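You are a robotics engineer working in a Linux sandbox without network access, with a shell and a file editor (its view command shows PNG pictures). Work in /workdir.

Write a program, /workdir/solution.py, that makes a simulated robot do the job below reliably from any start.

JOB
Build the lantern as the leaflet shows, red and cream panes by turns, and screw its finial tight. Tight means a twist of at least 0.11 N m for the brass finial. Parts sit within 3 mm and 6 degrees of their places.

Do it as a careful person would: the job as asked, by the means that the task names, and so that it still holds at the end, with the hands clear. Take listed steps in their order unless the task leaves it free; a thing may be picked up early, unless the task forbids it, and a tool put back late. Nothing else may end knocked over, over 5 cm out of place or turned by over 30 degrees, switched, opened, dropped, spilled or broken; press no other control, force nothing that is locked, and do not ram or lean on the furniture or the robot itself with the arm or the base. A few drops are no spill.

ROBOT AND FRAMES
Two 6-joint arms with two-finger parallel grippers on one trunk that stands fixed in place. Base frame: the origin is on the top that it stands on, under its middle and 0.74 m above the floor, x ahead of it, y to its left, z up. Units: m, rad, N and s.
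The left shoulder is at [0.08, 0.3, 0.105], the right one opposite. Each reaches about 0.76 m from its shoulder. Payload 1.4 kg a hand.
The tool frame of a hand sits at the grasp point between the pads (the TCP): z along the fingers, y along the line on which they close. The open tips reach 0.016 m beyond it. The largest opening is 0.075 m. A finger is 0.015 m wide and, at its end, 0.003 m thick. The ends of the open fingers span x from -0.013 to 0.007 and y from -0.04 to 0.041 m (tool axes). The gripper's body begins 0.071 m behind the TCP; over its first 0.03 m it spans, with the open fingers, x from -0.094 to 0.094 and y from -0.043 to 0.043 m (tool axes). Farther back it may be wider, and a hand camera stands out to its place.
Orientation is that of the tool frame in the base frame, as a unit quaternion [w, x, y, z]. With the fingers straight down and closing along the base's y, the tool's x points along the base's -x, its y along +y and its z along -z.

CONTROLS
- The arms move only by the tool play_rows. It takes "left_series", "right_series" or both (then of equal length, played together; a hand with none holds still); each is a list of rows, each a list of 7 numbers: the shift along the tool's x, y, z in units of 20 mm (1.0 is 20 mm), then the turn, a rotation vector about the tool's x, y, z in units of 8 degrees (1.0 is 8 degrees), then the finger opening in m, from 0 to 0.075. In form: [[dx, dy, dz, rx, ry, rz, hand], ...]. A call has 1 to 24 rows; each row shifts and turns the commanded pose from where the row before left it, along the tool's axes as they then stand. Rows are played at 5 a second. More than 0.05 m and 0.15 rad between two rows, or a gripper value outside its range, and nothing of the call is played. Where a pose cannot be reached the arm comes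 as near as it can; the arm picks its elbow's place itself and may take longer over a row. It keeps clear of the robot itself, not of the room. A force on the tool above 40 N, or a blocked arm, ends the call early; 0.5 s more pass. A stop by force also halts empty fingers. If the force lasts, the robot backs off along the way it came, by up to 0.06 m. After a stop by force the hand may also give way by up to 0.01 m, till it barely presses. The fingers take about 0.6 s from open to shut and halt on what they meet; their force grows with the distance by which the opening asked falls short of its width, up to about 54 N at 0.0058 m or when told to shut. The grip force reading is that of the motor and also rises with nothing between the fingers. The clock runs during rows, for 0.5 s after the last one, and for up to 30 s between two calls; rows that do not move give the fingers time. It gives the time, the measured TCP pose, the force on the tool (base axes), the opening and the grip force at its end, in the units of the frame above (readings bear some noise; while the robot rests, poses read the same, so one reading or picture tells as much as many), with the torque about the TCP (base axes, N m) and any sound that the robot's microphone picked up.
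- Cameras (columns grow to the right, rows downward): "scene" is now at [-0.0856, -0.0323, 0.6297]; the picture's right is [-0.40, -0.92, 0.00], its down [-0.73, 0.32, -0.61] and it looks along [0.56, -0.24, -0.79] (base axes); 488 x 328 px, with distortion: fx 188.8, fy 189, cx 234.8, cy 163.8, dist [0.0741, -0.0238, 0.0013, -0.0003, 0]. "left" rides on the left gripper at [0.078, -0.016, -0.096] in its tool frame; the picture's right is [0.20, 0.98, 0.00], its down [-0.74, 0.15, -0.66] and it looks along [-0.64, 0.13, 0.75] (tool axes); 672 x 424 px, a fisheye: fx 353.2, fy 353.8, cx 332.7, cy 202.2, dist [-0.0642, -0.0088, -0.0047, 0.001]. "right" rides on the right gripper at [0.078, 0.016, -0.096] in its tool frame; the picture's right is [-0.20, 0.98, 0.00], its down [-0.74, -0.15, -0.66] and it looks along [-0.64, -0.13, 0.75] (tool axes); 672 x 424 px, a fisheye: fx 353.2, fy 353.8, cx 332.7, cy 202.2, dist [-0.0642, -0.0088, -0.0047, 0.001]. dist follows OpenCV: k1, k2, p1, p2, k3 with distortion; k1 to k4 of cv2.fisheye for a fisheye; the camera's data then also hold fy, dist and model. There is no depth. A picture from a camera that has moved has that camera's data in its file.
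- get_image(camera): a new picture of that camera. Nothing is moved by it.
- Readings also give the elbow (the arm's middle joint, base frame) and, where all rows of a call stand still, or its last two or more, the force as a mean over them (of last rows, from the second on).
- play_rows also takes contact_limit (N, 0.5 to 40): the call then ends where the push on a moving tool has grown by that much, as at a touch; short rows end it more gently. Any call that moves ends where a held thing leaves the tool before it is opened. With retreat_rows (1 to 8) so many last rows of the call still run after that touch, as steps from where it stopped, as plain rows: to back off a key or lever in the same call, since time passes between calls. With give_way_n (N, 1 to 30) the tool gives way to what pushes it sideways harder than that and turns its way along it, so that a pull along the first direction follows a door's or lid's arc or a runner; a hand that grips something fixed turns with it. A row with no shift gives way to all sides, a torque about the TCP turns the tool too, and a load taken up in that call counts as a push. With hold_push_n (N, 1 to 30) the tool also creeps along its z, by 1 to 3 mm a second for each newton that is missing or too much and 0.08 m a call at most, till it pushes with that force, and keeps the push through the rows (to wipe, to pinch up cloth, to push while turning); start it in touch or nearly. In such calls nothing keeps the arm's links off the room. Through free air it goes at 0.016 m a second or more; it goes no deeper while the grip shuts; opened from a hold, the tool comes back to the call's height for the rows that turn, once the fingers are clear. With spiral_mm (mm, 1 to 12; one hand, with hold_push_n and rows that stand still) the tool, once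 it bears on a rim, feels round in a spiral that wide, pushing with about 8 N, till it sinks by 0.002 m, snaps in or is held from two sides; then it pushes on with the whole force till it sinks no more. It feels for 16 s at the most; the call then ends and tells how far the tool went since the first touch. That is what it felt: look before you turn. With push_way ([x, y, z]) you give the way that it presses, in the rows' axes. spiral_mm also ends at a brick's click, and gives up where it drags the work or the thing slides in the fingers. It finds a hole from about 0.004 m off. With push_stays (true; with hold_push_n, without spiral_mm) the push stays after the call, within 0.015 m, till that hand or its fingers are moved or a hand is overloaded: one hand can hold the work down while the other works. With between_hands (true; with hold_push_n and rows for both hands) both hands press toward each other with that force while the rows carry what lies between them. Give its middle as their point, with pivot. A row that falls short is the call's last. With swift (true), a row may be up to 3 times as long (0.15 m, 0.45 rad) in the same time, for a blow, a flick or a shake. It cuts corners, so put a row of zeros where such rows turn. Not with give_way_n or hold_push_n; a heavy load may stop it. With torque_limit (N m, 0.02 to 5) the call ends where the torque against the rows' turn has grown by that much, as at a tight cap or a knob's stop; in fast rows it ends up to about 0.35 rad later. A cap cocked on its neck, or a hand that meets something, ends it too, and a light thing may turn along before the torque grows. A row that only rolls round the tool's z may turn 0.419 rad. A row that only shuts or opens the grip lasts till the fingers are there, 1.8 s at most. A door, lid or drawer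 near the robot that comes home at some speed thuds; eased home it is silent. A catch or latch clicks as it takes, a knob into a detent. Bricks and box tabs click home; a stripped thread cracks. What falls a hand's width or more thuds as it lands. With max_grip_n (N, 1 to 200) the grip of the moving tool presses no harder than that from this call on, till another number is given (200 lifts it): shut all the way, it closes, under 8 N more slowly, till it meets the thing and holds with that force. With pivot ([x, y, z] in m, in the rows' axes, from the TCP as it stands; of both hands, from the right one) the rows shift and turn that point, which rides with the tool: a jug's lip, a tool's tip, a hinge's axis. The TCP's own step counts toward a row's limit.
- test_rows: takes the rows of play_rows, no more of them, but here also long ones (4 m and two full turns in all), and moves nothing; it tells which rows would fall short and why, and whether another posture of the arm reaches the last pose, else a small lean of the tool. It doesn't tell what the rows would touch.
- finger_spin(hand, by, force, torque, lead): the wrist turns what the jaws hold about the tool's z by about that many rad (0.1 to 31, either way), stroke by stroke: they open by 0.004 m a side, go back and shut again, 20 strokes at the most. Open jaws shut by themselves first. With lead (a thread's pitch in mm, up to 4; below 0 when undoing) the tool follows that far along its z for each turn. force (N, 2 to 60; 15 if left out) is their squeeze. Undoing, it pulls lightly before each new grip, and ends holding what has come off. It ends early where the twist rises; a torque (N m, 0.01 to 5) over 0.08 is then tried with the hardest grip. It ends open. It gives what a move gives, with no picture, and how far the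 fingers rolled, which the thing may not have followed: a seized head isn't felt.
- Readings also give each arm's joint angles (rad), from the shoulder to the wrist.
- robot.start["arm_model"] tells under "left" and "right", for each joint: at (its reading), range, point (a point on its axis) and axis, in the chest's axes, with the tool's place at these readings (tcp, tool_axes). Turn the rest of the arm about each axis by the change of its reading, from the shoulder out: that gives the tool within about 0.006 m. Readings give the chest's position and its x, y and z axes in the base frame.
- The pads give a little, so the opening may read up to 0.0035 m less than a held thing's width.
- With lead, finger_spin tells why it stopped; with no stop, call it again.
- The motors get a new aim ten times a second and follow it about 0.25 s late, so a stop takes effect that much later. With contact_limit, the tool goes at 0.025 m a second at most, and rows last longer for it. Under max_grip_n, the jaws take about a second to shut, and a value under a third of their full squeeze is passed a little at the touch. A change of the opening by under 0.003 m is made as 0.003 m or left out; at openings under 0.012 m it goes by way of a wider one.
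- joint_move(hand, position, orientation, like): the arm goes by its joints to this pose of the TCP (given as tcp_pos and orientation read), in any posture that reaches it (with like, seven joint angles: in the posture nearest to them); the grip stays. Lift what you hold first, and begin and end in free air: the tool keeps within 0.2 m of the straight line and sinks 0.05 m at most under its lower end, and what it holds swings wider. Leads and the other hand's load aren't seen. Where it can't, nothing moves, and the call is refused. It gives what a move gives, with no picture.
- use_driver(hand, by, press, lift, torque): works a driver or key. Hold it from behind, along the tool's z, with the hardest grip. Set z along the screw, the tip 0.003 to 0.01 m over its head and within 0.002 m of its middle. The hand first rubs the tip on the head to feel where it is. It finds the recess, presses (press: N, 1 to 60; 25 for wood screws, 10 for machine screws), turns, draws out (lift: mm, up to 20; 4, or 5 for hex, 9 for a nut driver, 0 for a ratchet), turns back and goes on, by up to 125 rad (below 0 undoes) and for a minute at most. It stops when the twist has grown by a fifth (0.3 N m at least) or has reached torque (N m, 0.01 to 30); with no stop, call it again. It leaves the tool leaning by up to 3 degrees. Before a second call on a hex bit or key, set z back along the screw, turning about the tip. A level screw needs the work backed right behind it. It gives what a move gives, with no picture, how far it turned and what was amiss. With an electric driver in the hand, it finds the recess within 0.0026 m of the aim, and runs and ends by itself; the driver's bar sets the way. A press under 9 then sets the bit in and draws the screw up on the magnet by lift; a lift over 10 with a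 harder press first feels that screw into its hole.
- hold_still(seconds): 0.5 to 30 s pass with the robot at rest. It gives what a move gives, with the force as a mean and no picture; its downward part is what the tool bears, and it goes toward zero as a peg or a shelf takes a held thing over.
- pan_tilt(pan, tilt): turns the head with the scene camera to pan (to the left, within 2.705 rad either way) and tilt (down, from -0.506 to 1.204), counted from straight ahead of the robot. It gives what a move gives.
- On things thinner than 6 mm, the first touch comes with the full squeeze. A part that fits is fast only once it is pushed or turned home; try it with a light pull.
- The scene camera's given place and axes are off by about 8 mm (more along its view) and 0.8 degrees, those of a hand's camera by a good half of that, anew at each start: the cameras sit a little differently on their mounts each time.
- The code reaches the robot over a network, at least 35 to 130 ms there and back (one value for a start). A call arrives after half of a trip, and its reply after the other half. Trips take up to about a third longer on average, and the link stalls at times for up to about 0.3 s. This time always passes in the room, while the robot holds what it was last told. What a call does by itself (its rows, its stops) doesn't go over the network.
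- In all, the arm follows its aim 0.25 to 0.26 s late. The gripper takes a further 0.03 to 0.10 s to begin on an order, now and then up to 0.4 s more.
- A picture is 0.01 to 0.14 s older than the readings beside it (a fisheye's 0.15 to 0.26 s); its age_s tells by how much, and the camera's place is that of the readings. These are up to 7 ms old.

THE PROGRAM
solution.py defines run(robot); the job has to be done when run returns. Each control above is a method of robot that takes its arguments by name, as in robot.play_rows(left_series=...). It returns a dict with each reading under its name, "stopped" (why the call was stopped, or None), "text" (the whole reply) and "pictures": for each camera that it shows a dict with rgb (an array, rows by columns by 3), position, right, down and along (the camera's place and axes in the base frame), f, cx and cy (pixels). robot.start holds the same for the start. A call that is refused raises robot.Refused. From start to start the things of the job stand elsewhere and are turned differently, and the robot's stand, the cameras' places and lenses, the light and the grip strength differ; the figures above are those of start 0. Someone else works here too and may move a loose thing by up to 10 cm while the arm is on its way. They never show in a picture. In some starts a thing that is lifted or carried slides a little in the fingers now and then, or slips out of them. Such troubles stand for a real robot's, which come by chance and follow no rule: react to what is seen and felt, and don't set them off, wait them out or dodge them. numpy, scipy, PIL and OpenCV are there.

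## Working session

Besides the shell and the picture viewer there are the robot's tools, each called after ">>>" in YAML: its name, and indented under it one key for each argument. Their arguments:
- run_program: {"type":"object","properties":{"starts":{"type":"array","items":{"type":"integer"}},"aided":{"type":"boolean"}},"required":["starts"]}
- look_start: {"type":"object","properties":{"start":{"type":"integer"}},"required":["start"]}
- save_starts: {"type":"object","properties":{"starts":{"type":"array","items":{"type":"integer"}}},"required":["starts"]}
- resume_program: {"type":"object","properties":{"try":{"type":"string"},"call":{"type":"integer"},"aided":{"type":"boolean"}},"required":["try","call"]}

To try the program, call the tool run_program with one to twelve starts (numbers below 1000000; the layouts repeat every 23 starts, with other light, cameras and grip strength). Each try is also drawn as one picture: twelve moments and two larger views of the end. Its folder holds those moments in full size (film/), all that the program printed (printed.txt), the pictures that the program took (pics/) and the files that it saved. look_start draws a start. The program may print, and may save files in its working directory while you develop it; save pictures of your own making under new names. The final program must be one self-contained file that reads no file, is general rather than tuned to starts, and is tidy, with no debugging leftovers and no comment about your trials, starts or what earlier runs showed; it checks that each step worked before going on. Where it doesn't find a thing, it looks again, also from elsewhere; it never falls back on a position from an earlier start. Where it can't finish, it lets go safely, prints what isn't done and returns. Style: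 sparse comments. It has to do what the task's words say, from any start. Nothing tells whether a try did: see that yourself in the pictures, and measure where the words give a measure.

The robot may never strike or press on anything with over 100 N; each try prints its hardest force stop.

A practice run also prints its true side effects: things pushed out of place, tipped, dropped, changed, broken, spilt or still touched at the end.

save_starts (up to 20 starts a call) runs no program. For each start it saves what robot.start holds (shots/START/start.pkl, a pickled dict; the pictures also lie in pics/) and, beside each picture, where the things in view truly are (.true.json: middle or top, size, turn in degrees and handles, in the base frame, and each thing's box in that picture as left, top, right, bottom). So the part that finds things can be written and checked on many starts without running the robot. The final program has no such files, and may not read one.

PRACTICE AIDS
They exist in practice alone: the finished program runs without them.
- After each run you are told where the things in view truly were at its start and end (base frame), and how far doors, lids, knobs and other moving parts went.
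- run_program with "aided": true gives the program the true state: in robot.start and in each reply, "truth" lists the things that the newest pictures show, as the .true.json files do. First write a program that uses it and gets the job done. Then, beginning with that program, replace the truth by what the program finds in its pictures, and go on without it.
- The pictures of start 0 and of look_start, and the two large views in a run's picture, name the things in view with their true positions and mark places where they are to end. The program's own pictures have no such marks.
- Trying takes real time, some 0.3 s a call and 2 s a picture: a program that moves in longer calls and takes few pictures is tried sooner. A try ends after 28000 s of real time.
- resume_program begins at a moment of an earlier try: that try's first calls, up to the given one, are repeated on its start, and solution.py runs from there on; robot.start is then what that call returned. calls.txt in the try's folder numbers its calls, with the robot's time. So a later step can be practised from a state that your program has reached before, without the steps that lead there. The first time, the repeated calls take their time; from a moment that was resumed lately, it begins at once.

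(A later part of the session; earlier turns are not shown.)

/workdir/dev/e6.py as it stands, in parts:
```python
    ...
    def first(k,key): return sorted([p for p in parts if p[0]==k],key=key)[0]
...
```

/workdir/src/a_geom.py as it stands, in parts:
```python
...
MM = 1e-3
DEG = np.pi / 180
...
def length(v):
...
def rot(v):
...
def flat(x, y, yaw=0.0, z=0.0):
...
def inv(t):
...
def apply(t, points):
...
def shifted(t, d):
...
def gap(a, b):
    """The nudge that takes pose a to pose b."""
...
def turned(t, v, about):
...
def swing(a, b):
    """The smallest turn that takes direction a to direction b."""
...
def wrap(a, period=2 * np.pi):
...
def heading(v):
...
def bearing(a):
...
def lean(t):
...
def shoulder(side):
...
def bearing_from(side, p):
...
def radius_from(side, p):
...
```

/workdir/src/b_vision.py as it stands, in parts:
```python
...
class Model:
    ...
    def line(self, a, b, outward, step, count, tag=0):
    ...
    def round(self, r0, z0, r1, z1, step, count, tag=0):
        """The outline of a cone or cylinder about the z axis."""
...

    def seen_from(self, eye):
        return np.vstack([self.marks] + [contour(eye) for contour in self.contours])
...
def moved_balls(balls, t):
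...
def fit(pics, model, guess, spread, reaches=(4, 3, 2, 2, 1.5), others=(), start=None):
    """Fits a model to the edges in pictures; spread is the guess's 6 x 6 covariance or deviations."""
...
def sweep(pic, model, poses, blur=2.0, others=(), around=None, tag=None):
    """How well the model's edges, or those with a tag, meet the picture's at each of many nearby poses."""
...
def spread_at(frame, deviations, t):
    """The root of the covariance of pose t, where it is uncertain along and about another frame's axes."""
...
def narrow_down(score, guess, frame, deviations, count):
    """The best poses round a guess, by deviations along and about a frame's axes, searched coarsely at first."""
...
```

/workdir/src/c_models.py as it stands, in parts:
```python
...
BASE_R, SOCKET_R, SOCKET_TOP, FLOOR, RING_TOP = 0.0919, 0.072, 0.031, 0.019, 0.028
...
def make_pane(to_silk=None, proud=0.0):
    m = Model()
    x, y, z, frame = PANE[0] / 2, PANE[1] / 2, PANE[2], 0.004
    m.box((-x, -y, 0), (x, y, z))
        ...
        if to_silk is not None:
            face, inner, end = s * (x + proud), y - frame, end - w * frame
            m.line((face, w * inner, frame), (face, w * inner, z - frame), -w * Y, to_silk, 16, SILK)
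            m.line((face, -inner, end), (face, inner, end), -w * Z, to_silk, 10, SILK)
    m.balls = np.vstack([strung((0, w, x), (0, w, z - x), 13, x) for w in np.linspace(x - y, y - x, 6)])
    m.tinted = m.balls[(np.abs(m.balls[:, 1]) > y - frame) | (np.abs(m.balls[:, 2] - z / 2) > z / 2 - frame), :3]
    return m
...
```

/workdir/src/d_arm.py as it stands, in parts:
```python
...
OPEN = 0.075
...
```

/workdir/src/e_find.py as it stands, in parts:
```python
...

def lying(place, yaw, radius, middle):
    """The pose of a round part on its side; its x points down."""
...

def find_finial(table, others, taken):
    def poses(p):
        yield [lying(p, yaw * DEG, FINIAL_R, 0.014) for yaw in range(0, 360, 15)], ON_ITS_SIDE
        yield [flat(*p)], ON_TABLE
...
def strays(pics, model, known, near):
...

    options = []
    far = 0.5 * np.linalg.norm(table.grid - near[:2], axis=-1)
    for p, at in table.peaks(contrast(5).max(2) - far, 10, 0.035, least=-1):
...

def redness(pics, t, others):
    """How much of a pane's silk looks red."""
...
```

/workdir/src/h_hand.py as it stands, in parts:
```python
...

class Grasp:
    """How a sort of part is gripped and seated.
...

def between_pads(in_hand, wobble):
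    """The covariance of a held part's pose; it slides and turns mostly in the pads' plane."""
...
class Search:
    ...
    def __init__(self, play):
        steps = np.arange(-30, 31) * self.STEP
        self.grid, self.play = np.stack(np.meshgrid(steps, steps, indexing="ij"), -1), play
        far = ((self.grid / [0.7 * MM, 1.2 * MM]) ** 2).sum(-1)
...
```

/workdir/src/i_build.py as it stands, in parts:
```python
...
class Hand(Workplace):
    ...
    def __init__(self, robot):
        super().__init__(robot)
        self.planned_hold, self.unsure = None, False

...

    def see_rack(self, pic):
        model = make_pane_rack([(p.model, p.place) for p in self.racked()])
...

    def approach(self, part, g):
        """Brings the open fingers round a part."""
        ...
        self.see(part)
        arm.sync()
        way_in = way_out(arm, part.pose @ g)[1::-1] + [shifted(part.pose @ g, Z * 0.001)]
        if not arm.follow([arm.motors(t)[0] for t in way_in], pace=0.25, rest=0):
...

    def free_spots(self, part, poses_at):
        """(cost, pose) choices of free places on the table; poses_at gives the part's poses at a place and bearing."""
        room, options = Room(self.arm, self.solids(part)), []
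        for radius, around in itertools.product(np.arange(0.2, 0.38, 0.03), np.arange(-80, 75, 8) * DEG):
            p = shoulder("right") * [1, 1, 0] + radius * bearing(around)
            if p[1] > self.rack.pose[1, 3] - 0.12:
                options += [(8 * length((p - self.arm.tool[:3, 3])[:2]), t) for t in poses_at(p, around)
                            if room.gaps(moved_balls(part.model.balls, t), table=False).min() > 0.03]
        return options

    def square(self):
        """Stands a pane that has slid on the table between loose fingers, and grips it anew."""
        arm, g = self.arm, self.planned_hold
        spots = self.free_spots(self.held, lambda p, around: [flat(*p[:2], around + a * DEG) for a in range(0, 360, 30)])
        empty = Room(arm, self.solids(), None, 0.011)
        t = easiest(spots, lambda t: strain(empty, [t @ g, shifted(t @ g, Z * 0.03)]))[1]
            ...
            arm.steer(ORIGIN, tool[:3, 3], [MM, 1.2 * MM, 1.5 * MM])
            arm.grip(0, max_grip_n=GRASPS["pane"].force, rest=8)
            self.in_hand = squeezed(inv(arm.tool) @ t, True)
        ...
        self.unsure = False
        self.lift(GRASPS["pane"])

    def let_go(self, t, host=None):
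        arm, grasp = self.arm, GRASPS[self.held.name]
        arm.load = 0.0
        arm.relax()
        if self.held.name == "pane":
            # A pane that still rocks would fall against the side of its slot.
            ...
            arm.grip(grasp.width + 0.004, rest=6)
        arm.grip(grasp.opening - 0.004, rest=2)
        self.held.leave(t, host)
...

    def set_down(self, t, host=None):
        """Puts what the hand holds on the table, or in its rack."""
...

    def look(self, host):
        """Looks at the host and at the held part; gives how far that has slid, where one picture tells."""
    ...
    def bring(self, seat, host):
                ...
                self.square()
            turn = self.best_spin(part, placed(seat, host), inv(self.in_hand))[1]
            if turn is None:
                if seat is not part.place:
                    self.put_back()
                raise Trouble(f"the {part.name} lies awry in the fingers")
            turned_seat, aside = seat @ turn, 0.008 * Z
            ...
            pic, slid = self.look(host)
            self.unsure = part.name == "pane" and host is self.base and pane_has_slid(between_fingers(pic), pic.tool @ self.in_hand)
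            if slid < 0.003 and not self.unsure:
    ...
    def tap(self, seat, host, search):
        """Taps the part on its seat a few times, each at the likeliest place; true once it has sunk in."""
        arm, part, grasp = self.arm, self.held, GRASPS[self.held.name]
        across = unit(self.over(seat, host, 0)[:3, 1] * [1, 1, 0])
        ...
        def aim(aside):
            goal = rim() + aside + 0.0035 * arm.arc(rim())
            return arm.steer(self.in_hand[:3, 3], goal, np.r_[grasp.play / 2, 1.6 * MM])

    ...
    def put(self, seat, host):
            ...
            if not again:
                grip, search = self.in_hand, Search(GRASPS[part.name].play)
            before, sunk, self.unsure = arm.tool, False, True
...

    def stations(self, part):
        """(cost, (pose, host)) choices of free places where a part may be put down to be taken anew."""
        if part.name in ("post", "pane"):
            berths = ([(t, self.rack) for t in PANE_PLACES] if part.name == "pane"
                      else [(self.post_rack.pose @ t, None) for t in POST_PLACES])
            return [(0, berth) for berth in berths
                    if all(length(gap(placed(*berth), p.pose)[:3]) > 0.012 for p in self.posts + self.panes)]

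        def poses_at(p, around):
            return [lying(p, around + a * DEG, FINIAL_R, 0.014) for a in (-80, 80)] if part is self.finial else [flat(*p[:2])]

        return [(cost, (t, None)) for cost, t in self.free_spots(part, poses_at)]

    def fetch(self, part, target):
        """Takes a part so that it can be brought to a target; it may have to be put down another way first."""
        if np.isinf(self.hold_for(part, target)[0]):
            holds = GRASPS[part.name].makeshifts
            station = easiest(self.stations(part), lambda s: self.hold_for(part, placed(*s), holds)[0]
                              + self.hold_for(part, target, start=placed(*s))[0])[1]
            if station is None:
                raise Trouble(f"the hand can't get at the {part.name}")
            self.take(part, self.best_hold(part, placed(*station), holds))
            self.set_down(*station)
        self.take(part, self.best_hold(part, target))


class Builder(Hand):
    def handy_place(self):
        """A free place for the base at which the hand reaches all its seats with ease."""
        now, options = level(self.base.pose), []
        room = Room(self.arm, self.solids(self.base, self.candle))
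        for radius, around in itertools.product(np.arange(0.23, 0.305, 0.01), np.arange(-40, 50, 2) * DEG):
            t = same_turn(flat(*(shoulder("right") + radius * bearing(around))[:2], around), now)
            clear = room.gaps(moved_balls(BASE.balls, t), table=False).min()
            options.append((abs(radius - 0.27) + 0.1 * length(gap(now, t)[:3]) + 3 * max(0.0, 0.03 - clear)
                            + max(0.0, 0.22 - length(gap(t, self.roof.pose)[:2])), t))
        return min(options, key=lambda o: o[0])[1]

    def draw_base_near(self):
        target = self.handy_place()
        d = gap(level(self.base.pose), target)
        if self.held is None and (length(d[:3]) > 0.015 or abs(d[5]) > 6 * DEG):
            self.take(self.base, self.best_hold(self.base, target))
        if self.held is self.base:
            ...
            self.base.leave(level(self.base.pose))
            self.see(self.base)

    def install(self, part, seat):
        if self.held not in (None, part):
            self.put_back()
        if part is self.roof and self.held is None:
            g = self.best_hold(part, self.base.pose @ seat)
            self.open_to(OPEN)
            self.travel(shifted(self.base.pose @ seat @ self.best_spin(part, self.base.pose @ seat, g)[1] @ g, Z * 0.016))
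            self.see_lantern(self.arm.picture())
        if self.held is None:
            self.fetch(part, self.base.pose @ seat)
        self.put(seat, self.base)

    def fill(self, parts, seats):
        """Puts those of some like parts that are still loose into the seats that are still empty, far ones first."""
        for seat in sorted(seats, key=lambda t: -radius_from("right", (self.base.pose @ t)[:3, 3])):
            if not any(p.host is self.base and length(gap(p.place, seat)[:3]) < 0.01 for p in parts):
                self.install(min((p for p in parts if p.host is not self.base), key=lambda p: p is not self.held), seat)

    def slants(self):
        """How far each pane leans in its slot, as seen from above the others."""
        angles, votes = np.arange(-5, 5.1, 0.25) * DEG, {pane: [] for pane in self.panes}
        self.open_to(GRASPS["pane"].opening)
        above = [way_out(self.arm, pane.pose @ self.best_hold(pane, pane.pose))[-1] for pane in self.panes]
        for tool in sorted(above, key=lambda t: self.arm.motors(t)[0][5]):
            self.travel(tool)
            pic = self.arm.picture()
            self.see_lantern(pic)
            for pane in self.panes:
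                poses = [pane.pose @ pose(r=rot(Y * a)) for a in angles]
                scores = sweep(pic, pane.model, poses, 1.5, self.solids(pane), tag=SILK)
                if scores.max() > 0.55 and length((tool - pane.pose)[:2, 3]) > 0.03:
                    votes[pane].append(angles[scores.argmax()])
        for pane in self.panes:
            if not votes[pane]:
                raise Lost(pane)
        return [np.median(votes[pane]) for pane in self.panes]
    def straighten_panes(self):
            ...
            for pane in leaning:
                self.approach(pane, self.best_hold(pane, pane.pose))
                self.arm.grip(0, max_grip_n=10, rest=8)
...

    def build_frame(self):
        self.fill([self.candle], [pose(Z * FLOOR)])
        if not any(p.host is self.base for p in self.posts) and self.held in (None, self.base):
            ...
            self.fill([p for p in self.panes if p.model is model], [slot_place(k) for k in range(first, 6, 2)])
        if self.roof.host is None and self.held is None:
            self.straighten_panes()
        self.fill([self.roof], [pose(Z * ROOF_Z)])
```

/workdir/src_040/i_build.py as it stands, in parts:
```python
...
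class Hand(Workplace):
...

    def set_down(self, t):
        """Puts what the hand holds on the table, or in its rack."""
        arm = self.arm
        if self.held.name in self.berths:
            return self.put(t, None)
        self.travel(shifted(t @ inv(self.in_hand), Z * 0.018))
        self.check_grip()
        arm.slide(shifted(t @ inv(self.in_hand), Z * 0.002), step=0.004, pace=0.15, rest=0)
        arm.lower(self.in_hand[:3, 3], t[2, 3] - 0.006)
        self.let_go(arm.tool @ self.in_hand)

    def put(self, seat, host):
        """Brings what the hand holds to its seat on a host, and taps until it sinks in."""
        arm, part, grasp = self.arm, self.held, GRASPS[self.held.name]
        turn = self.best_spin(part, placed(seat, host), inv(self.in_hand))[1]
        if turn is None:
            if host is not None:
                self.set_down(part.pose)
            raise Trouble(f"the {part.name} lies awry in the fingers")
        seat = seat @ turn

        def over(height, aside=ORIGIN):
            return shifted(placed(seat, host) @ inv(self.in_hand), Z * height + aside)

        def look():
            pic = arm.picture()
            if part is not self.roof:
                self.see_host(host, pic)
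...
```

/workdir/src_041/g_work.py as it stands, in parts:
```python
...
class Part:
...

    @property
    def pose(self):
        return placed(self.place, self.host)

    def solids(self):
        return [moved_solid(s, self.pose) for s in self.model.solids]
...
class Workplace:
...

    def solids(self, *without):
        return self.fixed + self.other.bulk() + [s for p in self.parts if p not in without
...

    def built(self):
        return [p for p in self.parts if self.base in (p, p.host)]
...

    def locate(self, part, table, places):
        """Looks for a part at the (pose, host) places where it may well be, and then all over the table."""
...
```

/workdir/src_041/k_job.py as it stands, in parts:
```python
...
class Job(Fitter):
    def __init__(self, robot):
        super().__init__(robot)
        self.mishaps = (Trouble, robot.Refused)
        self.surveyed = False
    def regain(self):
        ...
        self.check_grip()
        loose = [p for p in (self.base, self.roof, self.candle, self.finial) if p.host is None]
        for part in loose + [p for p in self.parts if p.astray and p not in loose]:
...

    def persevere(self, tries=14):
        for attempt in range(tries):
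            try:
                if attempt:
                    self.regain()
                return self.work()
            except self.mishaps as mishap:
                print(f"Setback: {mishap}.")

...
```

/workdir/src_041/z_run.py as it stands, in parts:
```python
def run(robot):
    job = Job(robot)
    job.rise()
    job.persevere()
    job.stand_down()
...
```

```bash
cd /workdir; python3 - <<'E'
import sys; sys.path.insert(0,'tools')
from ed import *
# models
sub('c_',"x, y, z, frame = PANE[0] / 2, PANE[1] / 2, PANE[2], 0.004","x, y, z, frame, rail = PANE[0] / 2, PANE[1] / 2, PANE[2], 0.004, 0.015")
sub('c_',"""s * (x + proud), y - frame, end - w * frame
            m.line((face, w * inner, frame),""","""s * (x + proud), y - frame, z - frame if w > 0 else rail
            m.line((face, w * inner, rail),""")
sub('c_',"(np.abs(m.balls[:, 2] - z / 2) > z / 2 - frame), :3]","(m.balls[:, 2] < rail) | (m.balls[:, 2] > z - frame), :3]")
sub('b_',"""    def seen_from(self, eye):""","""    @property
    def middle(self):
        return Z * (self.balls[:, 2].min() + self.balls[:, 2].max()) / 2

    def seen_from(self, eye):""")
# finder
between('e_',"def lying(","def find_finial",'''def lying(model, place, yaw):
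    """The pose of a part on its side; its x points down."""
    height = (model.balls[:, 0] + model.balls[:, 3]).max()
    return flat(*place[:2], yaw, height) @ pose(r=rot(Y * 90 * DEG)) @ pose(-model.middle)


''')
sub('e_',"[lying(p, yaw * DEG, FINIAL_R, 0.014) for yaw in range(0, 360, 15)]","[lying(FINIAL, p, yaw * DEG) @ pose(Z * 0.004) for yaw in range(0, 360, 15)]")
between('e_',"    options = []\n    far =","def redness(pics",'''    options, covered = [], np.full((1, 3), np.inf)
    far = 0.5 * np.linalg.norm(table.grid - near[:2], axis=-1)
    for p, at in table.peaks(contrast(5).max(2) - far, 30, 0.025, least=-1):
        t = pose(np.r_[p, first[2] + cell[2] * contrast(5)[at].argmax()] - model.middle)
        if len(options) < 12 and (len(options) < 2 or np.linalg.norm(covered[:, :2] - p, axis=1).min() > 0.012):
            for wide in (1.0, 0.3):
                t = narrow_down(score, t, pose(apply(t, model.middle)), np.repeat([0.03, 1.6], 3) * wide, 8000)[0]
            options.append((score(t[None], 2.5, None)[0] / 3 - far[at], t))
            covered = np.vstack([covered, apply(t, model.balls[:, :3])])
    return [t for _, t in sorted(options, key=lambda o: -o[0])]


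def refine(pics, model, t, others):
    """Fits a model whose rough pose may be off in any direction, and upside down, in several pictures at once."""
    def score(poses, blur, best):
        return sum((sweep(pic, model, poses, 0.6 * blur, others, best) for pic in pics), np.zeros(len(poses)))

    pics, fits = clearest(pics, model, t, others, 5), []
    frame, deviations = t @ pose(model.middle), np.repeat([4 * MM, 4 * DEG], 3)
    for guess in (t, t @ upended(model)):
        guess = narrow_down(score, guess, frame, deviations, 600)[0]
        root = spread_at(frame, deviations / 2, guess)
        fits.append(fit(pics, model, guess, root @ root.T, (4, 3, 2, 2, 1.5), others))
    return max(fits, key=lambda f: f.match + 0.03 * f.pose[2, 2])


def upended(model):
    return turned(np.eye(4), Y * np.pi, model.middle)


''')
# workplace
between('g_',"    def solids(self, *without):","    def built(self):",'''    def known(self, *without):
        """The parts that are thought to be where they were last seen."""
        return [p for p in self.parts if p not in without and self.held not in (p, p.host or p)
                and (p is self.base or not p.astray)]

    def solids(self, *without):
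        return self.fixed + self.other.bulk() + [s for p in self.known(*without) for s in p.solids()]

''')
between('g_',"    def locate(self, part, table, places):",None,'''    def scour(self, part, pics):
        """Finds a part that has fallen or been knocked over, and looks at it from close by."""
        model, others, before = part.model, self.solids(part), part.pose
        known = [moved_balls(p.model.balls, p.pose) for p in self.known(part)]
        fits = [refine(pics, model, t, others) for t in strays(pics, model, known, before[:3, 3])[:6]]
        for f in sorted((f for f in fits if f.match > 0.3 and f.seen > 40), key=lambda f: -f.match)[:3]:
            part.leave(f.pose)
            f = refine(pics + self.pictures_of(apply(f.pose, model.middle), 4, without=[part]), model, f.pose, others)
            if f.match > 0.42:
                balls = moved_balls(model.balls, f.pose)
                t = shifted(f.pose, Z * max(0.0, (balls[:, 3] - balls[:, 2]).max()))
                return t if part.name in ("pane", "roof") else t @ flat(0, 0, heading(-t[2]))
        part.leave(before)
        raise Lost(part)

    def locate(self, part, table):
        """Looks for a part where it was, and then all over the table."""
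        model, own = (self.lantern(), self.built()) if part is self.base else (part.model, [part])
        t = best_of([confirm(table.pics, model, [part.pose], ROUGH / 3, self.solids(*own), 20)], 1.0, 0.5)
        if t is not None and (part.host is not None or part.name not in ("post", "pane")):
            return part.leave(t if part.host is None else part.place, part.host)
        t = self.seek(part, table)
        part.leave(self.scour(part, table.pics) if t is None and part is not self.base else found(t, part.name))
''')
# grasps
between('h_',"class Grasp:","def between_pads",'''def tip_hold(height, tilt, reach):
    """A hold on a lying part, in which the fingertips come so far beyond its middle."""
    return hold(height, tilt, np.sign(tilt) * (0.016 * np.sin(abs(tilt) * DEG) + 0.006 * np.cos(tilt * DEG) - reach))


def tip_holds(heights, reaches):
    return [(abs(t) / 30 - 150 * r, tip_hold(h, t, r)) for h in heights for r in reaches
            for t in (-90, -62, -50, -35, -20, 20, 35, 45, 56, 64, 76, 90)]


# How a part is gripped and seated. holds are (cost, tool pose) choices, turns the motions that leave the part the same,
# depth how far it goes into its seat, and play how far off it may land there, across the fingers and along them.
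Grasp = collections.namedtuple("Grasp", "holds turns width opening force depth play spread weight", defaults=[0.0])

ROUND = [spin(a) for a in range(0, 360, 15)]
GRASPS = {
    "base": Grasp([(abs(t - 4) / 20, hold(0.0378, t)) for t in (-4, 4, 12)], ROUND,
                  0.0462, 0.062, 40, 0.012, None, ON_TABLE, 5.0),
    "candle": Grasp([(abs(t - 8) / 20, hold(0.04, t)) for t in (-8, 0, 8, 16, 24)], ROUND,
                    0.038, 0.06, 20, 0.009, (1.2 * MM, 1.2 * MM), ON_TABLE),
    "post": Grasp([(abs(t - 10) / 20 + 250 * (h - 0.133), hold(h, t)) for t in range(2, 27, 4) for h in (0.133, 0.143)],
                  ROUND, 0.0126, 0.032, 45, 0.012, (1.6 * MM, 1.6 * MM), np.r_[3 * MM, 3 * MM, MM, DEG, DEG, DEG]),
    "pane": Grasp([(abs(t - 10) / 20 + 1.2 * (t > 15) + 60 * (h - 0.114), pane_hold(h, t))
                   for t in (0, 5, 10, 15, 20, 25) for h in (0.114, 0.122)], ROUND[::12],
                  0.005, 0.032, 50, 0.013, (0.6 * MM, 1.1 * MM), np.r_[3 * MM, 3 * MM, MM, 0.3 * DEG, 2 * DEG, 1.5 * DEG]),
    "roof": Grasp([(abs(t - 20) / 20, hold(0.056, t, 0, yaw)) for t in (14, 20, 26, 32) for yaw in (0, 15, 30, 45)],
                  ROUND[::4], 0.0296, 0.05, 50, 0.012, (1.5 * MM, 1.5 * MM), ON_TABLE, 2.0),
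    "finial": Grasp([(abs(t - 52) / 20, hold(0.017, t, 0.008)) for t in (34, 40, 46, 52, 58, 64)], ROUND,
                    0.0248, 0.048, 30, 0.0035, (0.9 * MM, 0.9 * MM), ON_ITS_SIDE),
}

# Grasps that only serve to put a part down another way.
FALLEN = np.repeat([2 * MM, 1 * DEG], 3)
MAKESHIFTS = {name: [GRASPS[name]._replace(**change) for change in changes] for name, changes in {
    "candle": [dict(holds=tip_holds([0.035], [0.008]), spread=ON_ITS_SIDE)],
    "post": [dict(holds=tip_holds([0.118, 0.09], [0.004, 0.01]), spread=FALLEN,
                  turns=ROUND + [t @ upended(POST) for t in ROUND])],
    "pane": [dict(holds=[(10 * (0.11 - h), hold(h, t, 0.004, 90)) for t in (10, 20) for h in (0.106, 0.096, 0.086)]),
             dict(holds=tip_holds([0.118, 0.085], [0.0005, 0.007]), width=PANE[1], opening=0.066, force=20, spread=FALLEN)],
    "finial": [dict(holds=[(0, hold(0.014, 90, 0.008) @ spin(roll)) for roll in (0, 180)])],
}.items()}


def squeezed(in_hand, flat_sided):
    """A part's pose in the tool's axes, once the pads have centred it."""
    side, z = in_hand[:3, np.abs(in_hand[1, :2]).argmax()], in_hand[:3, 2]
    t = turned(in_hand, swing(side, Y * np.sign(side[1])) if flat_sided else swing(z, z * [1, 0, 1]), np.zeros(3))
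    return shifted(t, -Y * t[1, 3])


''')
sub('h_',"np.meshgrid(steps, steps, indexing=\"ij\"), -1), play","np.meshgrid(steps, steps, indexing=\"ij\"), -1), np.array(play)")
# hand
between('i_',"        self.planned_hold, self.unsure = None, False","    def see_rack",'''        self.grasp, self.planned_hold, self.unsure = None, None, False

    def best_turn(self, part, t, g, grasp):
        """The least effort of holding a part at a pose, and the turn of it that gives this."""
        room, shut = (Room(self.arm, self.solids(part), None, o) for o in (grasp.opening, grasp.width))
        return easiest([(0, s) for s in grasp.turns], lambda s: effort(room, shut, t @ s @ g, grasp.depth))

    def hold_for(self, part, start, target):
        """The least effort of bringing a part from one pose to another, and the usual hold that gives it."""
        def both_ends(g):
            cost = self.best_turn(part, start, g, grasp)[0]
            return cost if np.isinf(cost) else cost + self.best_turn(part, target, g, grasp)[0]

        grasp = GRASPS[part.name]
        return easiest(grasp.holds, both_ends)

    def best_hold(self, part, target):
        g = self.hold_for(part, part.pose, target)[1]
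        if g is None:
            raise Trouble(f"the hand can't get at the {part.name}")
        return self.best_turn(part, part.pose, g, GRASPS[part.name])[1] @ g

    def see(self, part, spread):
        """Looks at a part once more, or at the rack or the lantern that it sits in."""
        pic = self.arm.picture()
        if part.host in (self.base, self.rack):
            return self.see_host(part.host, pic)
        f = fit(pic, part.model, part.pose, spread, WIDE, self.covers(pic, part))
        if f.match < 0.3:
            raise Lost(part)
        part.leave(f.pose)

''')
between('i_',"    def approach(self, part, g):","    def free_spots",'''    def approach(self, part, g, grasp):
        """Brings the open fingers round a part."""
        arm, self.grasp = self.arm, grasp
        self.open_to(grasp.opening)
        self.travel(way_out(arm, part.pose @ g)[-1])
        self.see(part, grasp.spread)
        arm.sync()
        way_in = way_out(arm, part.pose @ g)[1::-1] + [shifted(part.pose @ g, Z * 0.001)]
        if not arm.follow([arm.motors(t)[0] for t in way_in], pace=0.25, rest=0):
            raise Lost(part)
        arm.steer(ORIGIN, (part.pose @ g)[:3, 3], [MM, 1.2 * MM, 1.5 * MM])

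    def take(self, part, g, grasp):
        arm = self.arm
        self.approach(part, g, grasp)
        arm.play([], rest=2)
        self.see(part, grasp.spread)
        if grasp.spread is FALLEN:
            arm.lower(ORIGIN, (part.pose @ g)[2, 3] - 0.001)
        if abs(arm.grip(0, max_grip_n=grasp.force, rest=6) - grasp.width) > 0.003:
            arm.grip(grasp.opening)
            raise Lost(part)
        self.held, self.in_hand = part, squeezed(inv(arm.tool) @ part.pose, part.name == "pane")
        self.planned_hold, self.unsure = g, False
        self.lift(part.pose[:3, 2] if part.name == "post" and lean(part.pose) < 20 * DEG else Z)

    def lift(self, way):
        self.arm.load = self.grasp.weight
        self.arm.slide(shifted(self.arm.tool, way * (self.grasp.depth + 0.006)), step=0.004, pace=0.15)
        self.check_grip()
        if self.held.name != "pane":
            self.see_held(self.arm.picture())

''')
between('i_',"    def free_spots","    def square",'''    def free_spots(self, part, poses_at):
        """(cost, pose) choices of free places on the table; poses_at gives the part's poses at a place and bearing."""
        room, options = Room(self.arm, self.solids(part)), []
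        for radius, around in itertools.product(np.arange(0.2, 0.38, 0.03), np.arange(-80, 75, 8) * DEG):
            p = shoulder("right") * [1, 1, 0] + radius * bearing(around)
            if p[1] > self.rack.pose[1, 3] - 0.12:
                options += [(8 * length((p - self.arm.tool[:3, 3])[:2]), t) for t in poses_at(p, around)
                            if room.gaps(moved_balls(part.model.balls, t), table=False).min() > 0.03]
        return options

    def upright_spots(self, part):
        yaws = range(0, 180, 30) if part.name == "pane" else [0]
        return self.free_spots(part, lambda p, around: [flat(*p[:2], around + a * DEG) for a in yaws])

''')
between('i_',"        spots = self.free_spots(self.held, lambda","        arm.sync()\n        arm.slide(shifted(t @ g, Z * 0.018)",'''        empty, spots = Room(arm, self.solids(), None, 0.011), self.upright_spots(self.held)
        spots += [(cost, t @ spin(180)) for cost, t in spots]
        t = easiest(spots, lambda t: strain(empty, [t @ g, shifted(t @ g, Z * 0.03)]))[1]
        self.travel(shifted(found(t, "free place") @ g, Z * 0.03))
''')
sub('i_','arm.grip(0, max_grip_n=GRASPS["pane"].force, rest=8)','arm.grip(0, max_grip_n=self.grasp.force, rest=8)')
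sub('i_','self.lift(GRASPS["pane"])','self.lift(Z)')
sub('i_','''        arm, grasp = self.arm, GRASPS[self.held.name]
        arm.load = 0.0
        arm.relax()
        if self.held.name == "pane":''','''        arm, grasp = self.arm, self.grasp
        arm.load = 0.0
        arm.relax()
        if grasp.width == PANE[0]:''')
sub('i_',"arm.grip(grasp.opening - 0.004, rest=2)","arm.grip(grasp.opening - 0.004, rest=2)")
between('i_',"    def set_down(self","    def look(self",'''    def set_down(self, t):
        """Puts what the hand holds on the table, or a post in its rack."""
        arm = self.arm
        if self.held.name == "post" and lean(t) < 1:
            return self.put(t, None)
        self.travel(shifted(t @ inv(self.in_hand), Z * 0.018))
        if self.look(None)[1] > 0.003:
            self.travel(shifted(t @ inv(self.in_hand), Z * 0.018))
        arm.sync()
        arm.slide(shifted(t @ inv(self.in_hand), Z * 0.004), step=0.004, pace=0.15, rest=0)
        if self.held.name == "pane":
            arm.settle(shifted(t @ inv(self.in_hand), Z * 0.004))
        arm.lower(self.in_hand[:3, 3], t[2, 3] - 0.006)
        self.check_grip()
        self.let_go(arm.tool @ self.in_hand)

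    def put_away(self):
        """Puts what the hand holds down, wherever its hold allows."""
        part, g = self.held, inv(self.in_hand)
        t = easiest(self.stations(part), lambda t: self.best_turn(part, t, g, self.grasp)[0])[1]
        self.set_down(found(t, "free place") @ self.best_turn(part, t, g, self.grasp)[1])

    def over(self, seat, host, height, aside=ORIGIN):
        """The tool pose that holds the part over the mouth of its seat."""
        return shifted(placed(seat, host) @ inv(self.in_hand), Z * (self.grasp.depth + height) + aside)

''')
sub('i_','''self.best_spin(part, placed(seat, host), inv(self.in_hand))[1]
            if turn is None:
                if seat is not part.place:
                    self.put_back()
''','''self.best_turn(part, placed(seat, host), inv(self.in_hand), self.grasp)[1]
            if turn is None:
                if host is not None:
                    self.put_away()
''')
sub('i_','''self.unsure = part.name == "pane" and host is self.base and pane_has_slid(''','''self.unsure = part.name == "pane" and pane_has_slid(''')
sub('i_',"arm, part, grasp = self.arm, self.held, GRASPS[self.held.name]","arm, part, grasp = self.arm, self.held, self.grasp")
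sub('i_',"np.r_[grasp.play / 2, 1.6 * MM]","np.r_[search.play / 2, 1.6 * MM]")
sub('i_',"Search(GRASPS[part.name].play)","Search(self.grasp.play)")
between('i_',"    def stations(self, part):","class Builder",'''    def stations(self, part):
        """(cost, pose) choices of where a part may be put down."""
        if part.name == "post":
            holes = [self.post_rack.pose @ t for t in POST_PLACES]
            spots = [(0, t) for t in holes if all(length(gap(t, p.pose)[:3]) > 0.012 for p in self.known(part))]
        else:
            spots = self.upright_spots(part)
        if part in (self.base, self.roof):
            return spots + [(0, level(part.pose))] * (part.pose[2, 3] < 0.01)
        return spots + [(cost + 3, t) for cost, t in self.free_spots(
            part, lambda p, around: [lying(part.model, p, around + a * DEG) for a in (-80, 80)])]

    def restand(self, part, target):
        """Puts a part down so that the hand can take it as it needs to, or at least so that it lies more handily."""
        @functools.lru_cache(None)
        def onward(k):
            t = stations[k][1]
            return min(self.hold_for(part, t, target)[0], 12 if lean(t) > 1 else np.inf)

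        def strain_of(choice):
            grasp, g, _, k = choice
            cost = self.best_turn(part, stations[k][1], g, grasp)[0]
            return cost if np.isinf(cost) else cost + onward(k)

        stations = self.stations(part)
        picks = sorted(((cost + more, grasp, g, turn) for grasp in MAKESHIFTS.get(part.name, []) for cost, g in grasp.holds
                        for more, turn in [self.best_turn(part, part.pose, g, grasp)] if turn is not None), key=lambda p: p[0])
        choice = easiest([(cost + more, (*pick, k)) for cost, *pick in picks[:10] for k, (more, _) in enumerate(stations)],
                         strain_of)[1]
        if choice is None:
            raise Trouble(f"the hand can't get at the {part.name}")
        grasp, g, turn, k = choice
        part.leave(part.place @ turn, part.host)
        self.take(part, g, grasp)
        self.set_down(stations[k][1] @ self.best_turn(part, stations[k][1], g, grasp)[1])

    def fetch(self, part, target):
        """Takes a part so that it can be brought to a target."""
        for _ in range(2):
            if np.isinf(self.hold_for(part, part.pose, target)[0]):
                self.restand(part, target)
        self.take(part, self.best_hold(part, target), GRASPS[part.name])


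''')
sub('i_','''            self.take(self.base, self.best_hold(self.base, target))''','''            self.fetch(self.base, target)''')
sub('i_',"            self.see(self.base)","            self.see(self.base, ON_TABLE)")
between('i_',"    def install(self, part, seat):","    def slants(self):",'''    def install(self, part, seat):
        target = self.base.pose @ seat
        if part is self.roof and self.held is None:
            g = self.best_hold(part, target)
            self.open_to(OPEN)
            self.travel(shifted(target @ self.best_turn(part, target, g, GRASPS["roof"])[1] @ g, Z * 0.016))
            self.see_lantern(self.arm.picture())
        if self.held is None:
            self.fetch(part, target)
        self.put(seat, self.base)

    def next_of(self, parts, seat):
        """One that can be taken as it stands comes first, since that leaves more room round one that has fallen."""
        loose = [p for p in parts if p.host is not self.base]
        if self.held in loose:
            return self.held
        if self.held is not None:
            self.put_away()
        handy = (p for p in loose if self.hold_for(p, p.pose, self.base.pose @ seat)[0] < np.inf)
        return next(handy, max(loose, key=lambda p: lean(p.pose) > 20 * DEG))

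    def fill(self, parts, seats):
        """Puts those of some like parts that are still loose into the seats that are still empty, far ones first."""
        for seat in sorted(seats, key=lambda t: -radius_from("right", (self.base.pose @ t)[:3, 3])):
            if not any(p.host is self.base and length(gap(p.place, seat)[:3]) < 0.01 for p in parts):
                self.install(self.next_of(parts, seat), seat)

    def knocked_posts(self, pics):
        knocked = [p for p in self.posts if p.host is self.base and not stands_straight(pics, p.pose, self.solids(p))]
        for post in knocked:
            post.leave(post.pose)
            post.astray = True
        return knocked

''')
sub('i_',"angles, votes = np.arange(-5, 5.1, 0.25) * DEG, {pane: [] for pane in self.panes}","angles, votes, pics = np.arange(-5, 5.1, 0.25) * DEG, {pane: [] for pane in self.panes}, []")
sub('i_',"""            self.see_lantern(pic)
            for pane in self.panes:""","""            self.see_lantern(pic)
            pics.append(pic)
            for pane in self.panes:""")
sub('i_',"""        for pane in self.panes:
            if not votes[pane]:
                raise Lost(pane)
""","""        for part in self.knocked_posts(pics) + [pane for pane in self.panes if not votes[pane]]:
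            raise Lost(part)
""")
sub('i_',"self.approach(pane, self.best_hold(pane, pane.pose))",'self.approach(pane, self.best_hold(pane, pane.pose), GRASPS["pane"])')
sub('i_',"""    def build_frame(self):
""","""    def check_roof(self):
        self.see_roof(self.arm.picture())
        if self.roof.place[2, 3] > ROOF_Z + 0.0028 or lean(self.roof.place) > 1.6 * DEG:
            self.roof.leave(self.roof.pose)
            raise Trouble("the roof doesn't sit flat")

    def build_frame(self):
        if self.roof.host is None and self.held is None and self.roof.pose[2, 3] > 0.1:
            self.fetch(self.roof, self.roof.pose)
            self.put_away()
        if self.held is not None and self.grasp is not GRASPS[self.held.name]:
            self.put_away()
""")
sub('i_',"""        if self.roof.host is None and self.held is None:
            self.straighten_panes()
        self.fill([self.roof], [pose(Z * ROOF_Z)])
""","""        if self.roof.host is None:
            if self.held is None:
                self.straighten_panes()
            self.fill([self.roof], [pose(Z * ROOF_Z)])
            self.check_roof()
""")
# job
sub('k_',"self.mishaps = (Trouble, robot.Refused)","self.mishaps = (Trouble, robot.Refused, np.linalg.LinAlgError)")
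between('k_',"        loose = [p for p in (self.base, self.roof, self.candle, self.finial) if p.host is None]","    def persevere",'''        if self.held is not self.base:
            self.locate(self.base, table)
            if self.roof.host is None:
                self.knocked_posts(table.pics)
        for part in self.parts:
            movable = part in (self.roof, self.candle, self.finial) and part.host is None
            if part is not self.held and (movable or part.astray):
                self.locate(part, table)

    def work(self):
        """Takes the job up wherever it stands."""
        if not self.surveyed:
            self.rise()
            self.survey()
            self.surveyed = True
        self.build_frame()
        self.fit_finial()

''')
sub('k_',"self.put_back()","self.put_away()")
sub('z_',"    job.rise()\n","")
E
grep -n "best_spin\|put_back\|makeshifts\|\.spins\|self.see(" src/*; cat src/z_run.py; sed -n '/def rise/,/def look_round/p' src/g_work.py
```

```text
src/i_build.py:87:        self.see(part, grasp.spread)
src/i_build.py:98:        self.see(part, grasp.spread)
src/i_build.py:363:            self.see(self.base, ON_TABLE)


def run(robot):
    job = Job(robot)
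    job.persevere()
    job.stand_down()
    job.report()
    def rise(self):
        """Takes both hands up from where they start, and the left one aside."""
        for arm in (self.other, self.arm):
            p = arm.tool[:3, 3]
            around = bearing_from(arm.side, p) / DEG
            arm.slide(reaching(arm.side, radius_from(arm.side, p) - 0.02, around, 0.165, 0, 8), rest=0)
            aside = 40 if arm.side == "left" else around
            arm.follow([arm.motors(reaching(arm.side, 0.24, aside, 0.225, 0, 19))[0]], rest=0)

    def look_round(self):
```

```bash
cd /workdir; python3 - <<'E'
import sys; sys.path.insert(0,'tools')
from ed import *
sub('k_',"            self.rise()\n            self.survey()","            self.survey()")
sub('k_',"""                if attempt:
                    self.regain()
""","""                if attempt:
                    self.regain()
                else:
                    self.rise()
""")
between('i_',"        for radius, around in itertools.product(np.arange(0.2, 0.38, 0.03)","    def upright_spots",'''        for radius, around in itertools.product(np.arange(0.2, 0.45, 0.03), np.arange(-80, 75, 8) * DEG):
            p = shoulder("right") * [1, 1, 0] + radius * bearing(around)
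            for t in poses_at(p, around) if p[1] > self.rack.pose[1, 3] - 0.12 else ():
                clear = room.gaps(moved_balls(part.model.balls, t), table=False).min()
                if clear > 0.012:
                    options.append((8 * length((p - self.arm.tool[:3, 3])[:2]) + 150 * max(0.0, 0.035 - clear), t))
        return options

''')
E
cat > tools/feas.py <<'E'
from st import *
import time
# feas.py state name count
w=state(sys.argv[1]); name=sys.argv[2]; rng=np.random.default_rng(1)
part=[p for p in w.parts if p.name==name and p.host is not w.base][0]; home=part.pose; host=part.host
target=w.base.pose@{'post':socket_place(0),'pane':slot_place(0),'candle':pose(Z*FLOOR),'finial':pose(Z*(ROOF_Z+HUB_TOP+THREAD))}[name]
w.arm.q=w.arm.motors(reaching('right',.25,10,.205,0,15))[0]
log=[]
def take(p,g,grasp):
    w.held=p; w.in_hand=inv(g); w.grasp=grasp; log.append('[h%.0f t%+.0f w%.0f]'%(g[2,3]*1e3,np.arctan2(-g[2,0],-g[2,2])/DEG,grasp.width*1e3))
def set_down(t):
    w.held.leave(t); w.held=None; log.append('%s(%.0f,%.0f)'%('up' if lean(t)<1 else 'lie',*(t[:2,3]*1e3)))
w.take,w.set_down=take,set_down; ok=0; N=int(sys.argv[3])
for n in range(N):
    room=Room(w.arm,w.solids(part))
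    while True:
        p=home[:3,3]+np.r_[rng.normal(0,.06,2),0]; t=lying(part.model,p,rng.uniform(0,6.3))
        for dz in (0,.014,.015):
            c=room.gaps(moved_balls(part.model.balls,shifted(t,Z*dz)),table=False).min()
            if c>-.0001: break
        if c>-.0001: t=shifted(t,Z*dz); break
    part.leave(t); w.held=None; log.clear(); t0=time.time()
    try: w.fetch(part,target); ok+=1; r='ok'
    except Trouble as e: r='FAIL'
    m=apply(t,part.model.middle); print(r,(m*1e3).round(),'dir %4.0f'%(wrap(heading(t[:3,2])-bearing_from('right',m))/DEG),'clear %.0f'%(c*1e3),*log,'%.0fs'%(time.time()-t0),flush=True)
print(ok,N)
E
cd tools; (timeout 550 python3 feas.py /workdir/runs/041_start17/state_c332.pkl pane 14 > /tmp/f1.txt 2>&1 &  timeout 550 python3 feas.py /workdir/runs/041_start17/state_c110.pkl post 14 > /tmp/f2.txt 2>&1; wait); cat /tmp/f1.txt /tmp/f2.txt
```

```text
FAIL [ 148. -273.   17.] dir  136 clear 0 1s
FAIL [ 194. -292.   17.] dir -165 clear 0 2s
FAIL [ 182. -337.   17.] dir  126 clear 0 2s
ok [ 179. -342.    2.] dir  -70 clear 5 [h118 t+56 w52] up(255,-422) [h114 t+15 w5] 33s
FAIL [ 210. -249.    2.] dir  -25 clear 8 1s
ok [  63. -440.    2.] dir  -76 clear 80 [h118 t+56 w52] up(255,-422) [h114 t+15 w5] 37s
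ok [ 185. -331.   17.] dir  -43 clear 0 [h118 t+56 w52] up(255,-422) [h114 t+15 w5] 28s
ok [ 220. -321.   17.] dir  -81 clear 0 [h118 t+64 w52] up(213,-429) [h114 t+15 w5] 40s
ok [ 196. -291.   17.] dir -117 clear 0 [h118 t+45 w52] up(255,-422) [h114 t+15 w5] 31s
ok [ 245. -376.   17.] dir  -48 clear 0 [h118 t+64 w52] up(255,-422) [h114 t+15 w5] 41s
FAIL [ 196. -274.   17.] dir  -62 clear 0 1s
ok [ 207. -324.   17.] dir -118 clear 0 [h118 t+56 w52] up(435,-133) [h114 t+15 w5] 41s
ok [ 167. -393.    2.] dir  143 clear 20 [h85 t-90 w52] lie(451,-197) [h85 t+64 w52] up(213,-429) [h114 t+15 w5] 36s
ok [ 198. -313.   17.] dir  -64 clear 0 [h118 t+45 w52] up(255,-422) [h114 t+15 w5] 15s
9 14
ok [128.  88.  20.] dir   73 clear 3 [h118 t-62 w13] up(206,33) [h133 t+14 w13] 19s
ok [162.  24.   6.] dir   37 clear 12 [h90 t+76 w13] up(206,33) [h133 t+14 w13] 18s
ok [159.  18.   6.] dir -162 clear 24 [h118 t-62 w13] up(206,33) [h133 t+14 w13] 16s
ok [189. 111.  20.] dir  -79 clear 0 [h118 t-50 w13] up(206,33) [h133 t+14 w13] 17s
ok [ 43. -80.   6.] dir  101 clear 27 [h90 t+56 w13] up(206,33) [h133 t+14 w13] 19s
ok [246.   2.  20.] dir  107 clear 0 [h118 t+56 w13] up(206,33) [h133 t+14 w13] 21s
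ok [216.  40.  20.] dir -118 clear 0 [h118 t+90 w13] up(206,33) [h133 t+14 w13] 23s
ok [165.  29.   6.] dir -129 clear 3 [h90 t+76 w13] up(206,33) [h133 t+14 w13] 20s
ok [176.  86.  20.] dir -125 clear 0 [h90 t+76 w13] up(206,33) [h133 t+14 w13] 22s
ok [147. -33.   6.] dir   30 clear 21 [h118 t+76 w13] up(206,33) [h133 t+14 w13] 18s
ok [178.  47.  20.] dir -141 clear 0 [h118 t+90 w13] up(206,33) [h133 t+14 w13] 23s
ok [107.  49.   6.] dir   92 clear 10 [h118 t-90 w13] lie(425,-216) [h90 t+64 w13] up(206,33) [h133 t+14 w13] 43s
ok [188. -15.  20.] dir  147 clear 0 [h90 t-35 w13] up(206,33) [h133 t+14 w13] 20s
ok [117.  27.   6.] dir  158 clear 32 [h118 t-62 w13] up(206,33) [h133 t+14 w13] 16s
14 14
```

```bash
cd /workdir; python3 - <<'E'
import sys; sys.path.insert(0,'tools')
from ed import *
between('h_',"def tip_hold(","# How a part is gripped",'''def tip_hold(height, tilt, reach):
    """A hold on a lying part, in which the fingertips come so far beyond its middle."""
    tips = 0.016 * abs(np.sin(tilt * DEG)) + 0.006 * abs(np.cos(tilt * DEG))
    return hold(height, tilt, np.sign(tilt) * (tips - reach))


def tip_holds(heights, reaches):
    tilts = (-130, -116, -103, -90, -76, -62, -50, -35, -20, 20, 35, 45, 56, 64, 76, 90, 103, 116, 124)
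    return [(abs(t) / 30 - 150 * r + 15 * (heights[0] - h), tip_hold(h, t, r))
            for h in heights for r in reaches for t in tilts]


''')
sub('h_',"tip_holds([0.118, 0.085], [0.0005, 0.007])","tip_holds([0.12, 0.09, 0.05, 0.012], [0.0005, 0.007])")
E
cd tools; (timeout 550 python3 feas.py /workdir/runs/041_start17/state_c332.pkl pane 11 > /tmp/f1.txt 2>&1 &  timeout 550 python3 -m cProfile -o /tmp/prof feas.py /workdir/runs/041_start2/state_c378.pkl pane 8 > /tmp/f2.txt 2>&1; wait); cat /tmp/f1.txt /tmp/f2.txt; python3 -c "
import pstats; pstats.Stats('/tmp/prof').sort_stats('cumtime').print_stats(22)" | tail -26 | cut -c1-130
```

```text
ok [ 148. -273.   17.] dir  136 clear 0 [h50 t-90 w52] lie(451,-197) [h50 t+56 w52] up(255,-422) [h114 t+15 w5] 62s
FAIL [ 194. -292.   17.] dir -165 clear 0 4s
ok [ 182. -337.   17.] dir  126 clear 0 [h90 t-116 w52] lie(451,-197) [h50 t+56 w52] up(255,-422) [h114 t+15 w5] 71s
ok [ 179. -342.    2.] dir  -70 clear 5 [h120 t+56 w52] up(435,-133) [h114 t+15 w5] 37s
ok [ 210. -249.    2.] dir  -25 clear 8 [h12 t+76 w52] lie(451,-197) [h50 t+56 w52] up(255,-422) [h114 t+15 w5] 56s
ok [  63. -440.    2.] dir  -76 clear 80 [h120 t+56 w52] up(435,-133) [h114 t+15 w5] 42s
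ok [ 185. -331.   17.] dir  -43 clear 0 [h120 t+56 w52] up(435,-133) [h114 t+15 w5] 32s
ok [ 220. -321.   17.] dir  -81 clear 0 [h120 t+56 w52] up(435,-133) [h114 t+15 w5] 36s
ok [ 196. -291.   17.] dir -117 clear 0 [h120 t+45 w52] up(255,-422) [h114 t+15 w5] 56s
ok [ 245. -376.   17.] dir  -48 clear 0 [h120 t+64 w52] up(255,-422) [h114 t+15 w5] 36s
ok [ 196. -274.   17.] dir  -62 clear 0 [h12 t+76 w52] lie(451,-197) [h50 t+56 w52] up(255,-422) [h114 t+15 w5] 63s
10 11
FAIL [ 209. -320.   17.] dir  161 clear 0 [h90 t-103 w52] lie(180,-141) [h120 t-116 w52] lie(180,-141) 135s
FAIL [ 255. -340.   17.] dir -150 clear 0 [h120 t-90 w52] lie(56,-499) [h90 t+56 w52] lie(180,-459) 413sTraceback (most recent call last):
  File "<string>", line 2, in <module>
    import pstats; pstats.Stats('/tmp/prof').sort_stats('cumtime').print_stats(22)
                   ~~~~~~~~~~~~^^^^^^^^^^^^^
    self.init(arg)
    ~~~~~~~~~^^^^^
    self.load_stats(arg)
    ~~~~~~~~~~~~~~~^^^^^
    with open(arg, 'rb') as f:
         ~~~~^^^^^^^^^^^
FileNotFoundError: [Errno 2] No such file or directory: '/tmp/prof'
```

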